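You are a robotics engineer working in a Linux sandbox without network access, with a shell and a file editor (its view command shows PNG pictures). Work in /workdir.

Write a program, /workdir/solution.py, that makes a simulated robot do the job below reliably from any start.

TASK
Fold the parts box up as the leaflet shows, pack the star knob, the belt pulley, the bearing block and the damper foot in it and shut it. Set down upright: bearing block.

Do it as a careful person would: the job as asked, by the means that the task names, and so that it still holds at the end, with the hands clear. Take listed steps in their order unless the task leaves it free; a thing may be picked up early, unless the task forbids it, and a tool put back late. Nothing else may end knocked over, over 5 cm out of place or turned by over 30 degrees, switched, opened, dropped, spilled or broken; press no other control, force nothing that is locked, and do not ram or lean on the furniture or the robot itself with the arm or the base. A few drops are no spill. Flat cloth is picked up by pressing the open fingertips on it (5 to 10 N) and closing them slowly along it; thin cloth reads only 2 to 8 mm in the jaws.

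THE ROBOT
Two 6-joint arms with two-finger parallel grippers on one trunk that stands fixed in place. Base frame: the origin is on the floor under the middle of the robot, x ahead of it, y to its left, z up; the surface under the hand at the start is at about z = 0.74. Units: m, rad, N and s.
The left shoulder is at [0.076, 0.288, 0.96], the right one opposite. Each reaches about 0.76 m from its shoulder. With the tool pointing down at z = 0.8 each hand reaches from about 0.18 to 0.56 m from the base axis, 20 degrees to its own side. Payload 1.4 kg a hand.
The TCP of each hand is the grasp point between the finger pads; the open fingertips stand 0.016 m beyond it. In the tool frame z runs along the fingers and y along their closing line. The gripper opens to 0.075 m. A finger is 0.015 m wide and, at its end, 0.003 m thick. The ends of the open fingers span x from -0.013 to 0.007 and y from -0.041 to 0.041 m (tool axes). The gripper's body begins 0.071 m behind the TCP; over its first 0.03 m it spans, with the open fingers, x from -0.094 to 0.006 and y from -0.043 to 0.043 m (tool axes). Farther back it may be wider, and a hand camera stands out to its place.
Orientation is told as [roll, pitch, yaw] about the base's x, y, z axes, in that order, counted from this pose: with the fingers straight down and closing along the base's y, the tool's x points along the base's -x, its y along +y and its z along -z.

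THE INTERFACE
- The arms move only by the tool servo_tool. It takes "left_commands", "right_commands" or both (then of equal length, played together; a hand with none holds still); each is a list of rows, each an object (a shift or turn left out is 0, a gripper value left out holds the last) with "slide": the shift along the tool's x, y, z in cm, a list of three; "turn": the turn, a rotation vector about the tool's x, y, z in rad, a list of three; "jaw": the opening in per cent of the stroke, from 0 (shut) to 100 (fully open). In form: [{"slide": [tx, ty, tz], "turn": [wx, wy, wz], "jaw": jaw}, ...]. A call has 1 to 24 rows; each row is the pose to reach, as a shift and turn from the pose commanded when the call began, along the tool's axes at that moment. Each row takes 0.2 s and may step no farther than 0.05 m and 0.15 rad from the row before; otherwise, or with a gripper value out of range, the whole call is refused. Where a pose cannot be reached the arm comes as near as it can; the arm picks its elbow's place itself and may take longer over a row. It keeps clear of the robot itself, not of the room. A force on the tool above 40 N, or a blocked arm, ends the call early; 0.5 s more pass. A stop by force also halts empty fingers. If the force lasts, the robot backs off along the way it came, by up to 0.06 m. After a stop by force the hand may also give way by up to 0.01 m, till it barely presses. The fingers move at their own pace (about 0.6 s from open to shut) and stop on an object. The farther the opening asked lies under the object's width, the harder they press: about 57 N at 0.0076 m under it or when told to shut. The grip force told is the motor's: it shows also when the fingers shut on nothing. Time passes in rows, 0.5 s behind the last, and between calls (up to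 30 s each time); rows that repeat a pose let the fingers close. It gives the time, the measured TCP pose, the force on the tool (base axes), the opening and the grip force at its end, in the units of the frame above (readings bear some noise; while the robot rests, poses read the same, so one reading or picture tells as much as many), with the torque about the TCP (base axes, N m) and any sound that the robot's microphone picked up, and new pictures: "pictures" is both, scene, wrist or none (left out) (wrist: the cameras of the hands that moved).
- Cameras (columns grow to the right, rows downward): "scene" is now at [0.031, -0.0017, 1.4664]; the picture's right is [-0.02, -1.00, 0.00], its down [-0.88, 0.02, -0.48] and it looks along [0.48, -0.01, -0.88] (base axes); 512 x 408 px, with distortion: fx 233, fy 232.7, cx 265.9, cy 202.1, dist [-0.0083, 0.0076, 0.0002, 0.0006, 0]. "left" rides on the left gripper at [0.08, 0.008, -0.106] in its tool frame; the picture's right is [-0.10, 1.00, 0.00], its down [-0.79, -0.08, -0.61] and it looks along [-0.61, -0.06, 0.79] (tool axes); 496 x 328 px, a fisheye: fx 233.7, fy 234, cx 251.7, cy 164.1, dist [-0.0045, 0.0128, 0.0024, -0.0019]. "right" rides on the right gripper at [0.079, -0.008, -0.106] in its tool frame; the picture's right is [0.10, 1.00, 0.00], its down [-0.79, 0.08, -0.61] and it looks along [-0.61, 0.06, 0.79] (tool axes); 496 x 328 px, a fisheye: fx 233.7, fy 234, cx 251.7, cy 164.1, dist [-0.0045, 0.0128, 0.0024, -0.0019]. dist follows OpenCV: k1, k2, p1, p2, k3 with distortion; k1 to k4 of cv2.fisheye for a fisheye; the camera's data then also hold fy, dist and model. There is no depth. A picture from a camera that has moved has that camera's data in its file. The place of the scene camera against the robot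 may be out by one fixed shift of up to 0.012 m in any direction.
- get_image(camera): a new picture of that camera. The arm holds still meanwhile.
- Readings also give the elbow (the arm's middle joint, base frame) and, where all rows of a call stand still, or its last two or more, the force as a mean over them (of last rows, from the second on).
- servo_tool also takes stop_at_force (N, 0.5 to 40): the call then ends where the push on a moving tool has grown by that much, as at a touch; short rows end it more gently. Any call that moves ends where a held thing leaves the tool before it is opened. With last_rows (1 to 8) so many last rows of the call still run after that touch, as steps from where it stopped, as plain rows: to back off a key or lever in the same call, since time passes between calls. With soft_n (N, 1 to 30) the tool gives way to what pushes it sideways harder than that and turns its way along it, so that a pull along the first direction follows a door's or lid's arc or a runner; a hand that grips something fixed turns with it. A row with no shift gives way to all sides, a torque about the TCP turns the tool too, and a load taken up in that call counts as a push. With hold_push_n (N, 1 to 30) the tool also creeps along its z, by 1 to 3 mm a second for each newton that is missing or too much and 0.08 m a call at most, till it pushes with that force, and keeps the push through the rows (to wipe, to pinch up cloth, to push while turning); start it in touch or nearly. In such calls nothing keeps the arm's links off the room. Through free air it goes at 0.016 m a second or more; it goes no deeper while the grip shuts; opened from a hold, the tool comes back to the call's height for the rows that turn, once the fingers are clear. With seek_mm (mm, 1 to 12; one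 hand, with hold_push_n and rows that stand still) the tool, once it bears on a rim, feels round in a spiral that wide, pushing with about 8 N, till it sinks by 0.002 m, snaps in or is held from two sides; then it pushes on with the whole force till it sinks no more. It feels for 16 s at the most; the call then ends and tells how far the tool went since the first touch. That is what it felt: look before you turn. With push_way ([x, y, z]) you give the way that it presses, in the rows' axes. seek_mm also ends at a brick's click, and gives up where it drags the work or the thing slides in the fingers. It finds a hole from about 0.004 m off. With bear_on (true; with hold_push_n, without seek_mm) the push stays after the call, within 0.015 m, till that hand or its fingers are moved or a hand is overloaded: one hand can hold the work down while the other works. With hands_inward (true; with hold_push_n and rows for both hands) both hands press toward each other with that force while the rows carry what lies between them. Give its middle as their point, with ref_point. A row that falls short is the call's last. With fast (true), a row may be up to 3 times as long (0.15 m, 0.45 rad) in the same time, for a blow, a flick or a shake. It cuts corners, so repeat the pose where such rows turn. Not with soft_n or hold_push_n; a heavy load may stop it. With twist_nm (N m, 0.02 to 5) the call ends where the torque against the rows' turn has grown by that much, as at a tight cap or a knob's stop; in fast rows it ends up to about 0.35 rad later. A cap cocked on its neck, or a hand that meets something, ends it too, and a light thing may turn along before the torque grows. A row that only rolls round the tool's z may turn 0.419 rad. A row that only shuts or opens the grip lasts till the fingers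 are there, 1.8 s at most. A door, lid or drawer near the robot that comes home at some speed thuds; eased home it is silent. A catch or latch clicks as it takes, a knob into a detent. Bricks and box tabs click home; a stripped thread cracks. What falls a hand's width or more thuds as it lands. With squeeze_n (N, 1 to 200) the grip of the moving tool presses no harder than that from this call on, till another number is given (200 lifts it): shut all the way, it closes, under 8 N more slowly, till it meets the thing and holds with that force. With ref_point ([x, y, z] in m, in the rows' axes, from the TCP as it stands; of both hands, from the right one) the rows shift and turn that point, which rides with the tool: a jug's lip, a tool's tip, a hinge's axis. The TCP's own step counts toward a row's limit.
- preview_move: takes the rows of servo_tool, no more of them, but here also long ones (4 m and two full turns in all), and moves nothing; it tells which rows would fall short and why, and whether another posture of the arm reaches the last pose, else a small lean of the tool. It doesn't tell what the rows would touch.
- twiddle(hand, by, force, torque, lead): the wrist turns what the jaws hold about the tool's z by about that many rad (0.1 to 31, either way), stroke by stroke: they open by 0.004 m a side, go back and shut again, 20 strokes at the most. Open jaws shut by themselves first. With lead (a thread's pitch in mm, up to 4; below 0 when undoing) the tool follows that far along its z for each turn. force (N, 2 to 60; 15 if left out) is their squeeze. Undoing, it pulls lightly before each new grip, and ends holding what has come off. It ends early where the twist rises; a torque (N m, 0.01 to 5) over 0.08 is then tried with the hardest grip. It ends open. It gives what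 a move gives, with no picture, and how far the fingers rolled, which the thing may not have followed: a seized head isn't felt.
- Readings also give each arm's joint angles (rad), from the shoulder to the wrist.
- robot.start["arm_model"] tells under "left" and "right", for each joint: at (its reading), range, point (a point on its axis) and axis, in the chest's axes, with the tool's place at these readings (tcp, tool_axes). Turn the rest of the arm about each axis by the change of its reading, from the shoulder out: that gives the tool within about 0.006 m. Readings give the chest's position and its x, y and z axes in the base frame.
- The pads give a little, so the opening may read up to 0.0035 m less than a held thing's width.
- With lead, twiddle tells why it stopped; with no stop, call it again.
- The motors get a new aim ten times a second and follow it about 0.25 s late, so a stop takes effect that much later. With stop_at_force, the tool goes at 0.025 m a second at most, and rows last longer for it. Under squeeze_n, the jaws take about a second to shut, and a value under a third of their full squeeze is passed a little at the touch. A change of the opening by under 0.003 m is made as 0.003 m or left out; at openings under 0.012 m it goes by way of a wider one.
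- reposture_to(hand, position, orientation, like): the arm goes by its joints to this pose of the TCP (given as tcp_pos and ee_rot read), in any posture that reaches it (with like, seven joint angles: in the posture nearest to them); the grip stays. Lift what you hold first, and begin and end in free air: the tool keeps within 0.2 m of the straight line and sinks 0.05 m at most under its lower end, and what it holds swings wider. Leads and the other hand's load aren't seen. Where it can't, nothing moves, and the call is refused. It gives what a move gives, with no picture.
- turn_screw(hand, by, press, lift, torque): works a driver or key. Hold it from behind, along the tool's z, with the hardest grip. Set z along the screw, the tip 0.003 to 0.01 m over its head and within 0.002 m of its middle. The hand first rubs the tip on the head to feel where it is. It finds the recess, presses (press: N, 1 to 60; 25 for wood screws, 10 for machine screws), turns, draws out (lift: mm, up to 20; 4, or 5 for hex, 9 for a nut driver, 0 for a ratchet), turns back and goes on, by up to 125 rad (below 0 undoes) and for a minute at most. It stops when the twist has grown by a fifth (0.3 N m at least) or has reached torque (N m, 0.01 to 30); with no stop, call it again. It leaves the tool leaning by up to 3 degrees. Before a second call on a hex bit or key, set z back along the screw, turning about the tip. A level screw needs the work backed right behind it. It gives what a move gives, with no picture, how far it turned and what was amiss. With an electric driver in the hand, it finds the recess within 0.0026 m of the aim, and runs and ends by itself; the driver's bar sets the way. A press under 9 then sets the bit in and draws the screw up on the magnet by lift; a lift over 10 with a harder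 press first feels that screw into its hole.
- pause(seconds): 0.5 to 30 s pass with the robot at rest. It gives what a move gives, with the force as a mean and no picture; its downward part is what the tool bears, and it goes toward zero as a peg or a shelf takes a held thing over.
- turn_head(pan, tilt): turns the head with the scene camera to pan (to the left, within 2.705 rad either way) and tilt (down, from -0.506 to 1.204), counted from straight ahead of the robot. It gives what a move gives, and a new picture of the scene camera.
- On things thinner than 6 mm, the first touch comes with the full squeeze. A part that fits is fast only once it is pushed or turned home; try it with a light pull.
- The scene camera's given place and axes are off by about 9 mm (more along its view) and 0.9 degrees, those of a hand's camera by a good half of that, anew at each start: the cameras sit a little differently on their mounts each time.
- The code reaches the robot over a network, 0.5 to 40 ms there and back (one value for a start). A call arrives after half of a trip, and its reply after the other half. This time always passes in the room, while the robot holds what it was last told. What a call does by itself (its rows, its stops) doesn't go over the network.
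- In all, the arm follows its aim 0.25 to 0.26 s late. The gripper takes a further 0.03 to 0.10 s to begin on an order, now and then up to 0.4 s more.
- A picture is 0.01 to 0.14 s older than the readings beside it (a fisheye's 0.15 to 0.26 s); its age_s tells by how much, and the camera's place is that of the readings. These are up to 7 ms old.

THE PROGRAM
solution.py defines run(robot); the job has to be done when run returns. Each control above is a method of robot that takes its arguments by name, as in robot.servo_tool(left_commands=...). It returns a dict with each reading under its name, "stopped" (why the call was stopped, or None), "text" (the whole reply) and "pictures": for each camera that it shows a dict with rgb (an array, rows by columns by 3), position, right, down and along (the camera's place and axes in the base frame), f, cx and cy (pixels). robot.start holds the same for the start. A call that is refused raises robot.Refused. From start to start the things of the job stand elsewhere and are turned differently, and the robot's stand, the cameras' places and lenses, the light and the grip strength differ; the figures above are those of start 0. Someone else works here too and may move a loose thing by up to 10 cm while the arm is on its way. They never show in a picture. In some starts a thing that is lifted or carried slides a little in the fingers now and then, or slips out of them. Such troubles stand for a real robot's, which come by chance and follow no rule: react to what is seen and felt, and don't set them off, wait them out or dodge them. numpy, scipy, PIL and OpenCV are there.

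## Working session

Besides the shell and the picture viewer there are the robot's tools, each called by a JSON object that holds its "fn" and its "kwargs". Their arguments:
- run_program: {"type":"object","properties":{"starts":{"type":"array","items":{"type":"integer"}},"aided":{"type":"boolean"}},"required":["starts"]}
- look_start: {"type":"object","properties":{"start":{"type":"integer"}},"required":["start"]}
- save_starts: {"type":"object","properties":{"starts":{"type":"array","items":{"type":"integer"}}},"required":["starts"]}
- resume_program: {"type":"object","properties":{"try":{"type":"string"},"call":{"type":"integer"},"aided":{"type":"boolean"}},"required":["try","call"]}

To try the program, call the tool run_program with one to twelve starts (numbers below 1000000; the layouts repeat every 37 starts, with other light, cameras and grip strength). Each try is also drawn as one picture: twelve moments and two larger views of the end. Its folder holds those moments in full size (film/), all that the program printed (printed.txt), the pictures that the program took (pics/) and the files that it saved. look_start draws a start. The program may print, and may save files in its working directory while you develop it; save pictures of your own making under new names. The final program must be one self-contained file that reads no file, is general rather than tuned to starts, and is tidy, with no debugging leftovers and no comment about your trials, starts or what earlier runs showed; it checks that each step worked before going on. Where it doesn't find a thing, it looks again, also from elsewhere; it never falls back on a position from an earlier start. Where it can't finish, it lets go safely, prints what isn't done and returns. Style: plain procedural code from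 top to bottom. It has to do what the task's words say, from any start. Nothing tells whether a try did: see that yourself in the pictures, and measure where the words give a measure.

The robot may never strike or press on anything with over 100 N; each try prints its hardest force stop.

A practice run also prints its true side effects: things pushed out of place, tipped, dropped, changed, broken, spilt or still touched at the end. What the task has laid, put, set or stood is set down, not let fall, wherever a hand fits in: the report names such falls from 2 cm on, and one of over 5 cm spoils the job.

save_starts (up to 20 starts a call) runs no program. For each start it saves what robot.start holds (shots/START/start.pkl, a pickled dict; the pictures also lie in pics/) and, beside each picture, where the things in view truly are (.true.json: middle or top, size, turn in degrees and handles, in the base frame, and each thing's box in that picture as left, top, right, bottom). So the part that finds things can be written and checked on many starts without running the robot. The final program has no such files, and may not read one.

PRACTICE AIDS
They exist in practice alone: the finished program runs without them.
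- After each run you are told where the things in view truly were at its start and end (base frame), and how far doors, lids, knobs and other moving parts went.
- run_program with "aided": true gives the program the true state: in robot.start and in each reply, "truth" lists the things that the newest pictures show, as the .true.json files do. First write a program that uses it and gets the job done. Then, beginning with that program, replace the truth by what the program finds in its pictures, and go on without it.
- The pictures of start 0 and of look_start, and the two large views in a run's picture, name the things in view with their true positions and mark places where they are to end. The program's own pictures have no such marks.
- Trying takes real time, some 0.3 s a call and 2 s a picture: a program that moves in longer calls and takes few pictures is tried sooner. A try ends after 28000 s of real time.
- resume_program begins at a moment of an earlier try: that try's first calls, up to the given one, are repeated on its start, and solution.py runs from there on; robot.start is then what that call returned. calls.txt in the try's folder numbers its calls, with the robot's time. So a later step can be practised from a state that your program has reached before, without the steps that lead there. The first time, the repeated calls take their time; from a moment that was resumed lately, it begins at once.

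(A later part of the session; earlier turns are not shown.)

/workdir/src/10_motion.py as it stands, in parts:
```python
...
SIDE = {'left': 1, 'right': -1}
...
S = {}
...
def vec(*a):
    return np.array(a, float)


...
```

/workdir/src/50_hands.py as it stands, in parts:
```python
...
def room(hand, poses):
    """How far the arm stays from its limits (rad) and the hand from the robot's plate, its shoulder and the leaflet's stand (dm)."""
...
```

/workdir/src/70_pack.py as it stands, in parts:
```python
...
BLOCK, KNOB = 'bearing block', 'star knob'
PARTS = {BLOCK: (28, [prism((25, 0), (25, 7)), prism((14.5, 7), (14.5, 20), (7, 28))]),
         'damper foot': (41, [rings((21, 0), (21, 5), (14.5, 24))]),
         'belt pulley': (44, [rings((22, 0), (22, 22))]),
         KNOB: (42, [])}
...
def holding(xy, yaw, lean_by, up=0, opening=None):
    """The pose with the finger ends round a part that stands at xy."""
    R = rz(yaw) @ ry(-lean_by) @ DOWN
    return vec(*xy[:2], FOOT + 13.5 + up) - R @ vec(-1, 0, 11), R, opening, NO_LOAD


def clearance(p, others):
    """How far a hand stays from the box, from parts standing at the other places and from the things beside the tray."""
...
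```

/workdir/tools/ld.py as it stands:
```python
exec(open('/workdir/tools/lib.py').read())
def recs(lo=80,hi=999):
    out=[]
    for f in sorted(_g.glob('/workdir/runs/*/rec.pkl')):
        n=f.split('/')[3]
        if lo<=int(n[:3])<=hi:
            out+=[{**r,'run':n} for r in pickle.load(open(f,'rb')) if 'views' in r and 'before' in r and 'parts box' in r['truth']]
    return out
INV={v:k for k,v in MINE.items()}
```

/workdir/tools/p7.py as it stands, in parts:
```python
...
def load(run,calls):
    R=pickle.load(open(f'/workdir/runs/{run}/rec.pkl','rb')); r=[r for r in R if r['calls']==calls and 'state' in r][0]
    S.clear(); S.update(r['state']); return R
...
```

{"fn": "run_program", "kwargs": {"starts": [76,78,80,84,88,90], "aided": true}}

```text
start 76: the program ran to its end; ended at 896 s after 389 calls; force stops 0; side effects: none; picture: runs/108_start76/film.png
truly, at the start (base frame, m): parts box middle [0.272, 0.135, 0.741], turned -120.0 degrees; star knob middle [0.222, -0.07, 0.756], turned -103.0 degrees; parts box inside top [0.274, 0.134, 0.743], turned -120.0 degrees; belt pulley middle [0.206, -0.14, 0.755], turned -103.0 degrees; bearing block middle [0.318, -0.092, 0.758], turned -13.0 degrees; damper foot middle [0.302, -0.162, 0.756], turned -103.0 degrees; order tray middle [0.263, -0.116, 0.747], turned -103.0 degrees; parts box right lid wing middle [0.381, -0.043, 0.741], turned to 0.0 degrees (shut 90.0, open 0.0); parts box right side middle [0.217, 0.042, 0.741], turned to 0.0 degrees (shut 90.0, open 0.0); parts box right back ear middle [0.297, -0.005, 0.741], turned to 0.0 degrees (shut 90.0, open 0.0); parts box back wall middle [0.353, 0.088, 0.741], turned to -0.0 degrees (shut 90.0, open 0.0); parts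 box right front ear middle [0.135, 0.09, 0.741], turned to -0.0 degrees (shut 90.0, open 0.0); parts box front wall middle [0.192, 0.182, 0.741], turned to -0.0 degrees (shut 90.0, open 0.0); parts box wall top middle [0.17, 0.195, 0.741], turned to -0.0 degrees (shut 90.0, open 0.0); parts box left side middle [0.327, 0.228, 0.741], turned to 0.0 degrees (shut 90.0, open 0.0); parts box lid middle [0.428, 0.043, 0.741], turned to 0.0 degrees (shut 90.0, open 0.0)
truly, at the end (base frame, m): parts box inside top [0.378, 0.085, 0.743], turned -85.0 degrees; blue t-shirt middle [0.338, -0.399, 0.777], its own corners (two of the hem, then the upper outer ends) [[0.314, -0.428, 0.745], [0.325, -0.369, 0.745], [0.308, -0.31, 0.745], [0.384, -0.445, 0.745]], the middle of its top edge [0.352, -0.372, 0.804], 19% lying open; folded blue t-shirt middle [0.305, 0.545, 0.771], turned -89.0 degrees; shirt basket middle [0.33, -0.39, 0.77], turned -90.0 degrees; folded blue t-shirt middle [0.315, 0.549, 0.75], turned -91.0 degrees; box leaflet middle [0.571, 0.467, 0.873], turned -92.0 degrees; parts box left side middle [0.368, 0.17, 0.763], turned to 90.4 degrees (shut 90.0, open 0.0); parts box left lid wing middle [0.372, 0.167, 0.765], turned to 87.6 degrees (shut 90.0, open 0.0); order tray middle [0.266, -0.116, 0.747], turned -102.0 degrees; parts box wall top middle [0.308, 0.078, 0.785], turned to 89.6 degrees (shut 90.0, open 0.0)
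truly, parts that move: parts box right lid wing turns from 90 (shut) to 0 (open) degrees: 0 at the start, -1 to 113.7 on the way, 87.5 at the end; parts box right side turns from 90 (shut) to 0 (open) degrees: 0 at the start, 0 to 147.2 on the way, 90 at the end; parts box right back ear turns from 90 (shut) to 0 (open) degrees: 0 at the start, -30.6 to 146.8 on the way, 89.7 at the end; parts box back wall turns from 90 (shut) to 0 (open) degrees: -0 at the start, -0.9 to 90.6 on the way, 90.2 at the end; parts box right front ear turns from 90 (shut) to 0 (open) degrees: -0 at the start, -30.7 to 147.6 on the way, 89.5 at the end; parts box front wall turns from 90 (shut) to 0 (open) degrees: -0 at the start, -0 to 90.8 on the way, 89.3 at the end; parts box wall top turns from 90 (shut) to 0 (open) degrees: -0 at the start, -0 to 98 on the way, 89.6 at the end; parts box left side turns from 90 (shut) to 0 (open) degrees: 0 at the start, 0 to 147.6 on the way, 90.4 at the end
miss r 2; drag [-66   8  -9]; drag [-13   5   1]; miss l 5; err [ 6.8 -9.9 -1.8] edge 200 taken -36
67:; 78:RS13; 89:LS12; 98:; 107:LS86 LBE-14 LFE-14; 116:RS86 RBE-13 RFE-13; 127:RS77 RFE87; 138:LS76 LFE85; 153:RS86 LS86 FW21; 173:FW89 IW88 WT90; 188:LS92 LBE90 LFE90; 203:RBE86; 250:BW39 LID5 LW59 RW63 FL65; 274:bel r-20 [-1  0] ; 297:sta l-20 [-1  1] ; 319:dam l36 [-2  3] ; 341:bea l28 [ 3 -2] ; 345:; 357:; 388:RBE95 BW92 LID93 LW88 RW88(97) FL88; The box is folded, packed and shut.

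start 78: the program ran to its end; ended at 886 s after 378 calls; force stops 0; side effects: none; picture: runs/108_start78/film.png
truly, at the start (base frame, m): parts box middle [0.31, 0.089, 0.741], turned -96.0 degrees; star knob middle [0.239, -0.101, 0.756], turned -91.0 degrees; parts box inside top [0.312, 0.089, 0.743], turned -96.0 degrees; belt pulley middle [0.238, -0.173, 0.755], turned -91.0 degrees; bearing block middle [0.337, -0.102, 0.758], turned -1.0 degrees; damper foot middle [0.336, -0.174, 0.756], turned -91.0 degrees; parts box front wall middle [0.218, 0.099, 0.741], turned to -0.0 degrees (shut 90.0, open 0.0); parts box right side middle [0.299, -0.019, 0.741], turned to 0.0 degrees (shut 90.0, open 0.0); parts box wall top middle [0.193, 0.102, 0.741], turned to -0.0 degrees (shut 90.0, open 0.0); parts box right front ear middle [0.204, -0.008, 0.741], turned to -0.0 degrees (shut 90.0, open 0.0); parts box inner wall middle [0.169, 0.104, 0.741], turned to -0.0 degrees (shut 90.0, open 0.0); parts box back wall middle [0.403, 0.079, 0.741], turned to -0.0 degrees (shut 90.0, open 0.0); parts box left side middle [0.322, 0.196, 0.741], turned to 0.0 degrees (shut 90.0, open 0.0); parts box left front ear middle [0.227, 0.206, 0.741], turned to -0.0 degrees (shut 90.0, open 0.0); parts box right back ear middle [0.391, -0.029, 0.741], turned to 0.0 degrees (shut 90.0, open 0.0); order tray middle [0.288, -0.137, 0.747], turned -91.0 degrees
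truly, at the end (base frame, m): parts box inside top [0.392, 0.073, 0.743], turned -88.0 degrees; folded blue t-shirt middle [0.355, 0.545, 0.771], turned -89.0 degrees; blue t-shirt middle [0.388, -0.399, 0.777], its own corners (two of the hem, then the upper outer ends) [[0.364, -0.428, 0.745], [0.375, -0.369, 0.745], [0.358, -0.31, 0.745], [0.434, -0.445, 0.745]], the middle of its top edge [0.402, -0.372, 0.804], 19% lying open; folded blue t-shirt middle [0.365, 0.55, 0.75], turned -91.0 degrees; shirt basket middle [0.38, -0.39, 0.77], turned -90.0 degrees; parts box left side middle [0.387, 0.159, 0.763], turned to 90.5 degrees (shut 90.0, open 0.0); parts box left lid wing middle [0.39, 0.156, 0.765], turned to 87.6 degrees (shut 90.0, open 0.0); order tray middle [0.292, -0.138, 0.747], turned -89.0 degrees; box leaflet middle [0.626, 0.476, 0.873], turned -85.0 degrees; parts box wall top middle [0.322, 0.07, 0.785], turned to 88.6 degrees (shut 90.0, open 0.0)
truly, parts that move: parts box front wall turns from 90 (shut) to 0 (open) degrees: -0 at the start, -0 to 90.7 on the way, 89.3 at the end; parts box right side turns from 90 (shut) to 0 (open) degrees: 0 at the start, 0 to 148.2 on the way, 89.9 at the end; parts box wall top turns from 90 (shut) to 0 (open) degrees: -0 at the start, -0 to 97.7 on the way, 88.6 at the end; parts box right front ear turns from 90 (shut) to 0 (open) degrees: -0 at the start, -34.8 to 147 on the way, 89.5 at the end; parts box inner wall turns from 90 (shut) to 0 (open) degrees: -0 at the start, -0 to 103.9 on the way, 89 at the end; parts box back wall turns from 90 (shut) to 0 (open) degrees: -0 at the start, -1 to 90.6 on the way, 90 at the end; parts box left side turns from 90 (shut) to 0 (open) degrees: 0 at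 the start, 0 to 147.1 on the way, 90.5 at the end; parts box left front ear turns from 90 (shut) to 0 (open) degrees: -0 at the start, -30.2 to 145.5 on the way, 89.6 at the end
drag [-4  2 -2]; drag [9 0 0]; miss l 5; err [-11.6   2.    0. ] edge 179 taken -66
67:; 78:RS14; 89:LS12; 98:LS86 LBE-13 LFE-13; 107:RS86 RBE-15 RFE-15; 118:RS78 RFE86; 129:LS77 LFE85; 144:RS87 LS86 FW21; 164:FW89 IW89 WT90; 179:LBE89; 194:RBE86; 241:LS92 BW39 LID6 LW61 RW61 FL64; 262:bel r-20 [1 0] ; 282:sta l-20 [ 1 -1] ; 304:dam l36 [3 3] ; 330:bea l28 [0 1] ; 334:LFE90; 346:; 377:BW90 LID93 LW88 RW88 FL87; The box is folded, packed and shut.

start 80: the program ran to its end; ended at 768 s after 349 calls; force stops 0; side effects: none; picture: runs/108_start80/film.png
truly, at the start (base frame, m): parts box middle [0.48, 0.196, 0.741], turned -96.0 degrees; star knob middle [0.492, -0.014, 0.756], turned -95.0 degrees; parts box inside top [0.481, 0.196, 0.743], turned -96.0 degrees; belt pulley middle [0.486, -0.086, 0.755], turned -95.0 degrees; bearing block middle [0.589, -0.023, 0.758], turned -5.0 degrees; damper foot middle [0.583, -0.094, 0.756], turned -95.0 degrees; parts box right front ear middle [0.374, 0.099, 0.741], turned to -0.0 degrees (shut 90.0, open 0.0); parts box inner wall middle [0.338, 0.211, 0.741], turned to 0.0 degrees (shut 90.0, open 0.0); parts box wall top middle [0.362, 0.209, 0.741], turned to -0.0 degrees (shut 90.0, open 0.0); parts box front wall middle [0.387, 0.206, 0.741], turned to -0.0 degrees (shut 90.0, open 0.0); parts box right side middle [0.469, 0.089, 0.741], turned to 0.0 degrees (shut 90.0, open 0.0); parts box left front ear middle [0.396, 0.314, 0.741], turned to -0.0 degrees (shut 90.0, open 0.0); blue t-shirt middle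 [0.488, -0.299, 0.777], its own corners (two of the hem, then the upper outer ends) [[0.464, -0.328, 0.745], [0.475, -0.269, 0.745], [0.458, -0.21, 0.745], [0.534, -0.345, 0.745]], the middle of its top edge [0.502, -0.272, 0.804], 19% lying open; order tray middle [0.539, -0.055, 0.747], turned -95.0 degrees; shirt basket middle [0.48, -0.29, 0.77], turned -90.0 degrees; parts box right back ear middle [0.561, 0.08, 0.741], turned to 0.0 degrees (shut 90.0, open 0.0)
truly, at the end (base frame, m): parts box middle [0.364, 0.152, 0.741], turned -74.0 degrees; star knob middle [0.354, 0.103, 0.755], turned -125.0 degrees; parts box inside top [0.366, 0.152, 0.743], turned -74.0 degrees; belt pulley middle [0.486, -0.086, 0.755], turned -95.0 degrees; bearing block middle [0.327, 0.182, 0.757], turned 28.0 degrees; damper foot middle [0.404, 0.119, 0.755], turned -126.0 degrees; parts box left side middle [0.34, 0.234, 0.763], turned to 91.8 degrees (shut 90.0, open 0.0); parts box left lid wing middle [0.482, 0.28, 0.825], turned to 61.7 degrees (shut 90.0, open 0.0); folded blue t-shirt middle [0.455, 0.645, 0.771], turned -89.0 degrees; parts box left back ear middle [0.413, 0.23, 0.762], turned to 88.4 degrees (shut 90.0, open 0.0); folded blue t-shirt middle [0.465, 0.649, 0.75], turned -91.0 degrees; blue t-shirt middle [0.488, -0.299, 0.777], its own corners (two of the hem, then the upper outer ends) [[0.464, -0.328, 0.745], [0.475, -0.269, 0.745], [0.458, -0.21, 0.745], [0.534, -0.345, 0.745]], the middle of its top edge [0.502, -0.272, 0.804], 19% lying open; parts box wall top middle [0.299, 0.132, 0.785], turned to 81.3 degrees (shut 90.0, open 0.0); shirt basket middle [0.48, -0.29, 0.77], turned -90.0 degrees; parts box front wall middle [0.296, 0.131, 0.763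], turned to 89.4 degrees (shut 90.0, open 0.0); parts box back wall middle [0.449, 0.177, 0.755], turned to 39.8 degrees (shut 90.0, open 0.0)
truly, parts that move: parts box right front ear turns from 90 (shut) to 0 (open) degrees: -0 at the start, -13.7 to 150.5 on the way, 89.5 at the end; parts box inner wall turns from 90 (shut) to 0 (open) degrees: 0 at the start, 0 to 114.7 on the way, 97.7 at the end; parts box wall top turns from 90 (shut) to 0 (open) degrees: -0 at the start, -0 to 81.4 on the way, 81.3 at the end; parts box front wall turns from 90 (shut) to 0 (open) degrees: -0 at the start, -0 to 91.6 on the way, 89.4 at the end; parts box right side turns from 90 (shut) to 0 (open) degrees: 0 at the start, 0 to 140.9 on the way, 89.5 at the end; parts box left front ear turns from 90 (shut) to 0 (open) degrees: -0 at the start, -30.4 to 141.5 on the way, 89.6 at the end; parts box right back ear turns from 90 (shut) to 0 (open) degrees: 0 at the start, -13.6 to 143 on the way, 85.1 at the end; parts box left side turns from 90 (shut) to 0 (open) degrees: 0 at the start, 0 to 147.2 on the way, 91.8 at the end
drag [13 -7  1]; miss r 7; err [-5.9  6.6  1.2] edge 258 taken 36
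59:; 70:RS13; 81:RS18 LS12; 90:LS86 LBE-13 LFE-13; 99:RS82; 110:RS75 RFE88; 121:LS78 LFE83; 136:RS82 LS86 FW22; 159:RS89 LFE90 FW89 IW98(90) WT81(90); 174:LBE88; 189:RBE84; 236:LS92 BW38 LW62 RW62 FL67; 264:bea l36 [-5 24] ; 283:sta r20 [1 2] ; packing: the damper foot has moved
314:dam r36 [ 2 10] ; packing: the belt pulley cannot be reached
packing: the belt pulley cannot be reached
packing: the belt pulley cannot be reached
packing: the belt pulley cannot be reached
packing: the belt pulley cannot be reached
packing: the belt pulley cannot be reached
Stopped, as not all parts are packed. Not done: packing, shutting.

start 84: the program ran to its end; ended at 973 s after 406 calls; force stops 0; side effects: none; picture: runs/108_start84/film.png
truly, at the start (base frame, m): parts box middle [0.412, 0.248, 0.741], turned 26.0 degrees; star knob middle [0.496, -0.042, 0.756], turned 98.0 degrees; parts box inside top [0.412, 0.249, 0.743], turned 26.0 degrees; belt pulley middle [0.485, 0.029, 0.755], turned 98.0 degrees; bearing block middle [0.399, -0.056, 0.758], turned -172.0 degrees; damper foot middle [0.388, 0.015, 0.756], turned 98.0 degrees; blue t-shirt middle [0.388, -0.249, 0.777], its own corners (two of the hem, then the upper outer ends) [[0.364, -0.278, 0.745], [0.375, -0.219, 0.745], [0.358, -0.16, 0.745], [0.434, -0.295, 0.745]], the middle of its top edge [0.402, -0.222, 0.804], 19% lying open; shirt basket middle [0.38, -0.24, 0.77], turned -90.0 degrees; order tray middle [0.441, -0.014, 0.747], turned 98.0 degrees; parts box left side middle [0.315, 0.2, 0.741], turned to 0.0 degrees (shut 90.0, open 0.0); parts box left front ear middle [0.358, 0.115, 0.741], turned to -0.0 degrees (shut 90.0, open 0.0); parts box left back ear middle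 [0.275, 0.283, 0.741], turned to 0.0 degrees (shut 90.0, open 0.0); parts box front wall middle [0.454, 0.164, 0.741], turned to -0.0 degrees (shut 90.0, open 0.0); parts box back wall middle [0.371, 0.332, 0.741], turned to -0.0 degrees (shut 90.0, open 0.0); parts box wall top middle [0.465, 0.142, 0.741], turned to -0.0 degrees (shut 90.0, open 0.0); parts box inner wall middle [0.476, 0.12, 0.741], turned to 0.0 degrees (shut 90.0, open 0.0)
truly, at the end (base frame, m): parts box inside top [0.383, 0.177, 0.743], turned -87.0 degrees; folded blue t-shirt middle [0.355, 0.695, 0.771], turned -89.0 degrees; parts box left side middle [0.377, 0.263, 0.763], turned to 90.1 degrees (shut 90.0, open 0.0); parts box left lid wing middle [0.38, 0.26, 0.766], turned to 87.5 degrees (shut 90.0, open 0.0); blue t-shirt middle [0.388, -0.249, 0.777], its own corners (two of the hem, then the upper outer ends) [[0.364, -0.278, 0.745], [0.375, -0.219, 0.745], [0.358, -0.16, 0.745], [0.434, -0.295, 0.745]], the middle of its top edge [0.402, -0.222, 0.804], 19% lying open; folded blue t-shirt middle [0.365, 0.699, 0.75], turned -91.0 degrees; shirt basket middle [0.38, -0.24, 0.77], turned -90.0 degrees; parts box wall top middle [0.312, 0.174, 0.785], turned to 87.2 degrees (shut 90.0, open 0.0); parts box front wall middle [0.309, 0.174, 0.763], turned to 89.3 degrees (shut 90.0, open 0.0); parts box lid middle [0.386, 0.177, 0.782], turned to 92.0 degrees (shut 90.0, open 0.0); parts box back wall middle [0.452, 0.18, 0.763], turned to 90.2 degrees (shut 90.0, open 0.0)
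truly, parts that move: parts box left side turns from 90 (shut) to 0 (open) degrees: 0 at the start, 0 to 146.7 on the way, 90.1 at the end; parts box left front ear turns from 90 (shut) to 0 (open) degrees: -0 at the start, -28.4 to 140.7 on the way, 89.5 at the end; parts box left back ear turns from 90 (shut) to 0 (open) degrees: 0 at the start, -28.3 to 149.2 on the way, 89.7 at the end; parts box front wall turns from 90 (shut) to 0 (open) degrees: -0 at the start, -0 to 90.9 on the way, 89.3 at the end; parts box back wall turns from 90 (shut) to 0 (open) degrees: -0 at the start, -0.8 to 90.6 on the way, 90.2 at the end; parts box wall top turns from 90 (shut) to 0 (open) degrees: -0 at the start, -0 to 98 on the way, 87.2 at the end; parts box inner wall turns from 90 (shut) to 0 (open) degrees: 0 at the start, 0 to 108.8 on the way, 90.3 at the end; parts box lid flap turns from 90 (shut) to 0 (open) degrees: 0 at the start, 0 to 106.7 on the way, 88.2 at the end
miss r 1; drag [6 3 2]; miss l 0; miss l 1; miss l 2; miss l 3; drag [-34  10  22]; miss l 2; miss r 1; drag [-11  -7   8]; drag [-6 -3  1]; miss r 7; err [ 1.8 -1.4  0. ] edge 189 taken 66
103:; 114:RS14; 125:RS18 LS12; 134:LS86 LBE-12 LFE-12; 143:RS85 RBE-12 RFE-12; 154:RS75 RFE85; 165:LS77 LFE82; 180:RS86 LS86 FW21; 200:LFE90 FW89 IW90 WT89; 215:LBE88; 230:RBE84; 277:LS92 BW41 LID8 LW61 RW62 FL61; 298:sta l28 [ 4 -2] ; 317:bel l20 [1 1] ; 339:bea l36 [ 3 -3] ; 358:dam l12 [-1  3] ; 362:RFE90; 374:; 405:RBE90 BW90 LID92 LW88 RW87 FL88; The box is folded, packed and shut.

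start 88: the program ran to its end; ended at 993 s after 416 calls; force stops 0; side effects: none; picture: runs/108_start88/film.png
truly, at the start (base frame, m): parts box middle [0.453, 0.13, 0.741], turned 33.0 degrees; star knob middle [0.326, -0.096, 0.756], turned -95.0 degrees; parts box inside top [0.452, 0.131, 0.743], turned 33.0 degrees; belt pulley middle [0.32, -0.168, 0.755], turned -95.0 degrees; bearing block middle [0.424, -0.105, 0.758], turned -5.0 degrees; damper foot middle [0.418, -0.177, 0.756], turned -95.0 degrees; parts box left back ear middle [0.312, 0.149, 0.741], turned to 0.0 degrees (shut 90.0, open 0.0); order tray middle [0.373, -0.137, 0.747], turned -95.0 degrees; parts box left side middle [0.362, 0.071, 0.741], turned to 0.0 degrees (shut 90.0, open 0.0); parts box left lid wing middle [0.27, 0.231, 0.741], turned to 0.0 degrees (shut 90.0, open 0.0); parts box left front ear middle [0.414, -0.009, 0.741], turned to -0.0 degrees (shut 90.0, open 0.0); parts box back wall middle [0.402, 0.208, 0.741], turned to -0.0 degrees (shut 90.0, open 0.0); parts box lid middle [0.354, 0.282, 0.741], turned to 0.0 degrees (shut 90.0, open 0.0); blue t-shirt middle [0.438, -0.399, 0.777], its own corners (two of the hem, then the upper outer ends) [[0.414, -0.428, 0.745], [0.425, -0.369, 0.745], [0.408, -0.31, 0.745], [0.484, -0.445, 0.745]], the middle of its top edge [0.452, -0.372, 0.804], 19% lying open; parts box front wall middle [0.503, 0.051, 0.741], turned to -0.0 degrees (shut 90.0, open 0.0); shirt basket middle [0.43, -0.39, 0.77], turned -90.0 degrees
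truly, at the end (base frame, m): parts box inside top [0.39, 0.082, 0.743], turned -87.0 degrees; folded blue t-shirt middle [0.405, 0.545, 0.771], turned -89.0 degrees; blue t-shirt middle [0.438, -0.399, 0.777], its own corners (two of the hem, then the upper outer ends) [[0.414, -0.428, 0.745], [0.425, -0.369, 0.745], [0.408, -0.31, 0.745], [0.484, -0.445, 0.745]], the middle of its top edge [0.452, -0.372, 0.804], 19% lying open; folded blue t-shirt middle [0.415, 0.549, 0.75], turned -91.0 degrees; shirt basket middle [0.43, -0.39, 0.77], turned -90.0 degrees; parts box left side middle [0.384, 0.168, 0.763], turned to 90.0 degrees (shut 90.0, open 0.0); parts box left lid wing middle [0.387, 0.164, 0.765], turned to 87.5 degrees (shut 90.0, open 0.0); order tray middle [0.373, -0.138, 0.747], turned -94.0 degrees; parts box wall top middle [0.32, 0.078, 0.785], turned to 88.7 degrees (shut 90.0, open 0.0)
truly, parts that move: parts box left back ear turns from 90 (shut) to 0 (open) degrees: 0 at the start, -29.4 to 151.6 on the way, 89.7 at the end; parts box left side turns from 90 (shut) to 0 (open) degrees: 0 at the start, 0 to 147 on the way, 90 at the end; parts box left lid wing turns from 90 (shut) to 0 (open) degrees: 0 at the start, -0.1 to 111.7 on the way, 87.5 at the end; parts box left front ear turns from 90 (shut) to 0 (open) degrees: -0 at the start, -29.5 to 141.7 on the way, 89.5 at the end; parts box back wall turns from 90 (shut) to 0 (open) degrees: -0 at the start, -0.9 to 90.6 on the way, 90.2 at the end; parts box lid turns from 90 (shut) to 0 (open) degrees: 0 at the start, 0 to 92.7 on the way, 92.7 at the end; parts box front wall turns from 90 (shut) to 0 (open) degrees: -0 at the start, -0 to 90.7 on the way, 89.3 at the end; parts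 box lid flap turns from 90 (shut) to 0 (open) degrees: 0 at the start, -0.9 to 108.9 on the way, 87.6 at the end
miss r 0; miss r 1; miss r 2; miss r 3; drag [10 10  6]; drag [19 10  8]; drag [-15  -7  13]; drag [0 5 1]; err [-4.4 -7.5 -1. ] edge 211 taken -66
102:; 113:RS13; 124:LS12; 133:LS86 LBE-13 LFE-13; 142:RS87 RBE-18 RFE-18; 153:RS79 RFE86; 164:LS76 LFE83; 179:RS87 LS86 FW20; 199:LFE90 FW89 IW89 WT90; 214:LBE89; 229:RBE85; 276:LS91 BW40 LID6 LW62 RW60 FL61; 300:bel r-20 [0 0] ; 323:sta l36 [ 2 -2] ; 346:dam r12 [-2  5] ; 368:bea r28 [-1  4] ; 372:; 384:; 415:BW90 LID93 LW88 RW88 FL88(93); The box is folded, packed and shut.

start 90: the program ran to its end; ended at 752 s after 337 calls; force stops 0; side effects: none; picture: runs/108_start90/film.png
truly, at the start (base frame, m): parts box middle [0.382, 0.118, 0.741], turned -110.0 degrees; star knob middle [0.29, -0.195, 0.756], turned 65.0 degrees; parts box inside top [0.383, 0.117, 0.743], turned -110.0 degrees; belt pulley middle [0.32, -0.129, 0.755], turned 65.0 degrees; bearing block middle [0.201, -0.154, 0.758], turned 155.0 degrees; damper foot middle [0.231, -0.088, 0.756], turned 65.0 degrees; parts box right front ear middle [0.255, 0.048, 0.741], turned to -0.0 degrees (shut 90.0, open 0.0); parts box right side middle [0.345, 0.016, 0.741], turned to 0.0 degrees (shut 90.0, open 0.0); parts box front wall middle [0.294, 0.149, 0.741], turned to -0.0 degrees (shut 90.0, open 0.0); parts box wall top middle [0.27, 0.158, 0.741], turned to -0.0 degrees (shut 90.0, open 0.0); parts box inner wall middle [0.247, 0.166, 0.741], turned to 0.0 degrees (shut 90.0, open 0.0); order tray middle [0.26, -0.141, 0.747], turned 65.0 degrees; blue t-shirt middle [0.338, -0.399, 0.777], its own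 corners (two of the hem, then the upper outer ends) [[0.314, -0.428, 0.745], [0.325, -0.369, 0.745], [0.308, -0.31, 0.745], [0.384, -0.445, 0.745]], the middle of its top edge [0.352, -0.372, 0.804], 19% lying open; shirt basket middle [0.33, -0.39, 0.77], turned -90.0 degrees; parts box right back ear middle [0.432, -0.015, 0.741], turned to 0.0 degrees (shut 90.0, open 0.0); parts box left front ear middle [0.329, 0.252, 0.741], turned to -0.0 degrees (shut 90.0, open 0.0)
truly, at the end (base frame, m): parts box middle [0.366, 0.082, 0.741], turned -76.0 degrees; star knob middle [0.352, 0.036, 0.755], turned -10.0 degrees; parts box inside top [0.368, 0.082, 0.743], turned -76.0 degrees; belt pulley middle [0.398, 0.05, 0.754], turned 125.0 degrees; bearing block middle [0.201, -0.154, 0.758], turned 155.0 degrees; damper foot middle [0.332, 0.117, 0.755], turned 50.0 degrees; folded blue t-shirt middle [0.305, 0.545, 0.771], turned -89.0 degrees; blue t-shirt middle [0.338, -0.399, 0.777], its own corners (two of the hem, then the upper outer ends) [[0.314, -0.428, 0.745], [0.325, -0.369, 0.745], [0.308, -0.31, 0.745], [0.384, -0.445, 0.745]], the middle of its top edge [0.352, -0.372, 0.804], 19% lying open; shirt basket middle [0.33, -0.39, 0.77], turned -90.0 degrees; folded blue t-shirt middle [0.315, 0.549, 0.75], turned -91.0 degrees; box leaflet middle [0.579, 0.531, 0.873], turned -88.0 degrees; parts box left side middle [0.345, 0.165, 0.763], turned to 91.6 degrees (shut 90.0, open 0.0); order tray middle [0.26, -0.141, 0.747], turned 65.0 degrees; parts box left lid wing middle [0.487, 0.206, 0.825], turned to 58.2 degrees (shut 90.0, open 0.0); parts box left back ear middle [0.418, 0.158, 0.762], turned to 87.5 degrees (shut 90.0, open 0.0); parts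 box wall top middle [0.299, 0.065, 0.785], turned to 89.6 degrees (shut 90.0, open 0.0)
truly, parts that move: parts box right front ear turns from 90 (shut) to 0 (open) degrees: -0 at the start, -34.9 to 149.3 on the way, 89.5 at the end; parts box right side turns from 90 (shut) to 0 (open) degrees: 0 at the start, 0 to 148.3 on the way, 90 at the end; parts box front wall turns from 90 (shut) to 0 (open) degrees: -0 at the start, -0 to 90.7 on the way, 89.3 at the end; parts box wall top turns from 90 (shut) to 0 (open) degrees: -0 at the start, -0 to 89.6 on the way, 89.6 at the end; parts box inner wall turns from 90 (shut) to 0 (open) degrees: 0 at the start, 0 to 108.3 on the way, 89.5 at the end; parts box right back ear turns from 90 (shut) to 0 (open) degrees: 0 at the start, -34.8 to 148.3 on the way, 87.2 at the end; parts box left front ear turns from 90 (shut) to 0 (open) degrees: -0 at the start, -23.6 to 148.1 on the way, 89.6 at the end; parts box left side turns from 90 (shut) to 0 (open) degrees: 0 at the start, 0 to 144.5 on the way, 91.6 at the end
drag [ 0  4 -1]; miss l 5; err [-7.9 -4.3 -0.5] edge 178 taken -45
59:; 70:RS14; 81:LS12; 90:LS84 LBE-9 LFE-9; 99:RS86(81) RBE-15 RFE-15; 110:RS78 RFE88; 121:LS75 LFE87; 136:RS87 LS85(90) FW21; 153:FW89 IW89 WT90; 168:LBE86; 183:RBE87 LS91; 230:BW39 LW58 RW60 FL62; 251:dam r-20 [-2 -1] ; 274:bel l28 [ 1 -1] ; 297:sta r12 [ 0 -1] ; packing: the bearing block cannot be reached
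packing: the bearing block cannot be reached
packing: the bearing block cannot be reached
packing: the bearing block cannot be reached
packing: the bearing block cannot be reached
packing: the bearing block cannot be reached
packing: the bearing block cannot be reached
Stopped, as not all parts are packed. Not done: packing, shutting.
```

```bash
cd /workdir; grep -h "see\|plan" runs/108_start90/trace.txt | head -24 | cut -c1-110;  grep -h "see\|plan" runs/108_start80/trace.txt | head -12 | cut -c1-110; python - <<'E'
exec(open('/workdir/tools/p7.py').read().split("if __name__")[0])
R=load('108_start90',230)
t={r['name']:r['truth'] for r in R if r['tag']=='part' and r['calls']<=236 and r['truth']}
S['parts']={n:vec(*(vec(*t[n]['centre'][:2])*1000+S['err'][:2]),t[n]['yaw']) for n in PARTS}; S.update(tray=list(S['parts'].values()),packed={},tried=[])
place=S['parts'][BLOCK]; print(place)
for dy in (0,90,180,270):
  for hand in SIDE:
    row=[]
    for lb in (-36,-28,-20,-12,0,12,20,28,36,44):
        low,high=[holding(place,place[2]+dy,lb,up,48) for up in(2,69)]
        row.append(f'{lb}:{100*room(hand,[low,high]):.0f}/{clearance(low,[]):.0f}')
    print(dy,hand[0],*row)
im=np.clip(128+S['clear']*3,0,255).astype(np.uint8)[::-1,::-1]; im[abs(im.astype(int)-128)<4]=0
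for p in S['parts'].values(): cv2.circle(im,(int((657-p[1])/3),int((857-p[0])/3)),6,255,1)
cv2.imwrite('/workdir/v/a.png',cv2.resize(im,None,fx=2,fy=2))
E
```

```text
232 see bearing block 0.66 [-5.8 -4.3] -11
232 see damper foot 0.91 [-6.7 -3.5] 
232 see belt pulley 0.79 [-7.8 -4.6] 
232 see star knob 1.00 [-9.4 -4.4] 
235 see damper foot 0.97 [-3.3  0.6] 
238 see damper foot 0.95 [-3.3  0.5] 
240 plan damper foot [-20. 330. 315.  25.] [('damper foot', 'right', -20)]
251 see damper foot 0.97 [0.2 1.9] 
255 see belt pulley 0.97 [ 1.5 -8. ] 
258 see belt pulley 0.97 [ 1.9 -6.5] 
261 see belt pulley 0.94 [ 3.9 -7.2] 
263 plan belt pulley [ 28. 285.   0.  40.] [('belt pulley', 'left', 28)]
274 see belt pulley 0.92 [ 3.8 -1.6] 
278 see star knob 1.00 [-2.7  0.5] 
281 see star knob 1.00 [-2.2  0.1] 
284 see star knob 1.00 [-3.   0.7] 
286 plan star knob [12. 90. 15. 42.] [('star knob', 'right', 12)]
297 see star knob 1.00 [-0.6  1.5] 
297 plan bearing block [   0.    0.    0. -999.] [('star knob', 'right', 12)]
303 see bearing block 0.64 [-6.2 -6. ] -14
303 plan bearing block [   0.    0.    0. -999.] [('star knob', 'right', 12)]
308 see bearing block 0.64 [-5.1 -5.3] -2
308 plan bearing block [-20. 333. 300.  -3.] [('star knob', 'right', 12)]
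313 see bearing block 0.64 [-5.6 -5.4] -14
238 see bearing block 0.69 [1.  4.1] -1
238 see damper foot 0.85 [2.2 4. ] 
238 see belt pulley 0.72 [0.4 3.4] 
238 see star knob 1.00 [-0.5  3.9] 
241 see bearing block 0.96 [14.2  0.6] 2
245 see bearing block 0.94 [7.6 3.2] 2
248 see bearing block 0.95 [8.5 4.3] 2
251 see bearing block 0.87 [4.7 6.7] 8
253 plan bearing block [ 36.  -6. 270.  17.] [('bearing block', 'right', 36)]
264 see bearing block 0.41 [24.9 11. ] 5
267 see star knob 1.00 [5.2 0.3] 
270 see star knob 1.00 [ 5.3 -0.8] 
[ 193.1 -158.3  155. ]
0 l -36:-12/24 -28:-12/31 -20:-14/24 -12:-17/28 0:-22/26 12:-30/39 20:-36/30 28:-42/23 36:-50/11 44:-58/11
0 r -36:-8/24 -28:-8/31 -20:-8/24 -12:-8/28 0:-8/26 12:-8/39 20:-8/30 28:-9/23 36:-23/11 44:-37/11
90 l -36:-51/-7 -28:-39/-6 -20:-25/0 -12:-13/8 0:-8/10 12:-8/25 20:-8/25 28:-8/22 36:-8/20 44:-8/7
90 r -36:-33/-7 -28:-39/-6 -20:-49/0 -12:-57/8 0:-68/10 12:-76/25 20:-81/25 28:-85/22 36:-88/20 44:-92/7
180 l -36:-44/0 -28:-32/5 -20:-20/24 -12:-12/29 0:-8/24 12:-8/31 20:-8/37 28:-8/41 36:-8/27 44:-8/24
180 r -36:12/0 -28:13/5 -20:13/24 -12:6/29 0:-8/24 12:-8/31 20:-8/37 28:-8/41 36:-8/27 44:-8/24
270 l -36:-18/3 -28:-17/10 -20:-18/7 -12:-20/19 0:-25/41 12:-32/26 20:-37/26 28:-43/21 36:-50/4 44:-58/1
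270 r -36:-8/3 -28:-8/10 -20:-8/7 -12:-8/19 0:-8/41 12:-8/26 20:-8/26 28:-10/21 36:-14/4 44:-15/1Traceback (most recent call last):
  File "<stdin>", line 14, in <module>
cv2.error: OpenCV(4.12.0) :-1: error: (-5:Bad argument) in function 'circle'
> Overload resolution failed:
>  - Layout of the output array img is incompatible with cv::Mat
>  - Expected Ptr<cv::UMat> for argument 'img'
```

View /workdir/v/a.png

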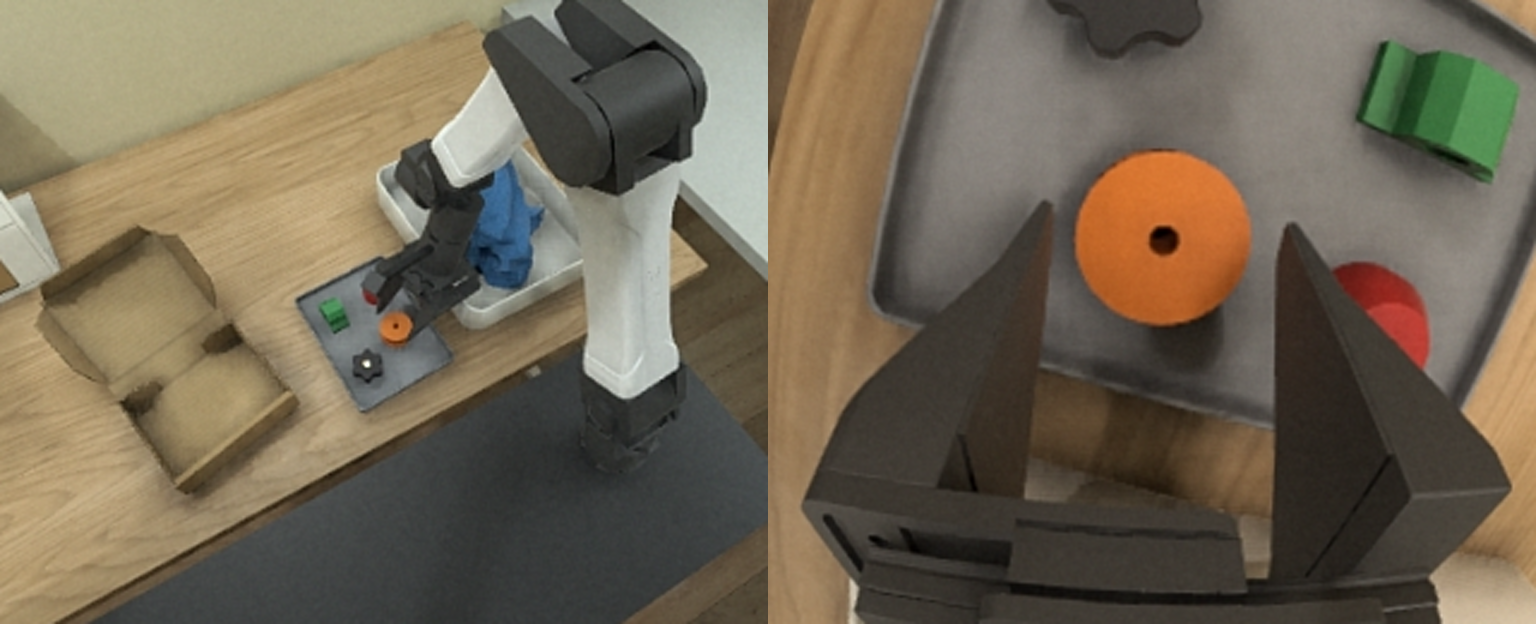

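```bash
cd /workdir; wc -l src/*; cat tools/b.sh
```

```text
   248 src/10_motion.py
   246 src/20_vision.py
    98 src/30_calib.py
   113 src/40_survey.py
   155 src/50_hands.py
   187 src/54_see.py
    44 src/55_look.py
   164 src/57_blank.py
   339 src/60_fold.py
   279 src/70_pack.py
   112 src/80_shut.py
   104 src/85_run.py
    24 src/90_dev.py
  2113 total
#!/bin/bash
cd /workdir; f=""; for x in "$@"; do f="$f exp/$x.py"; done; cat src/*.py $f > solution.py; python -m py_compile solution.py
```

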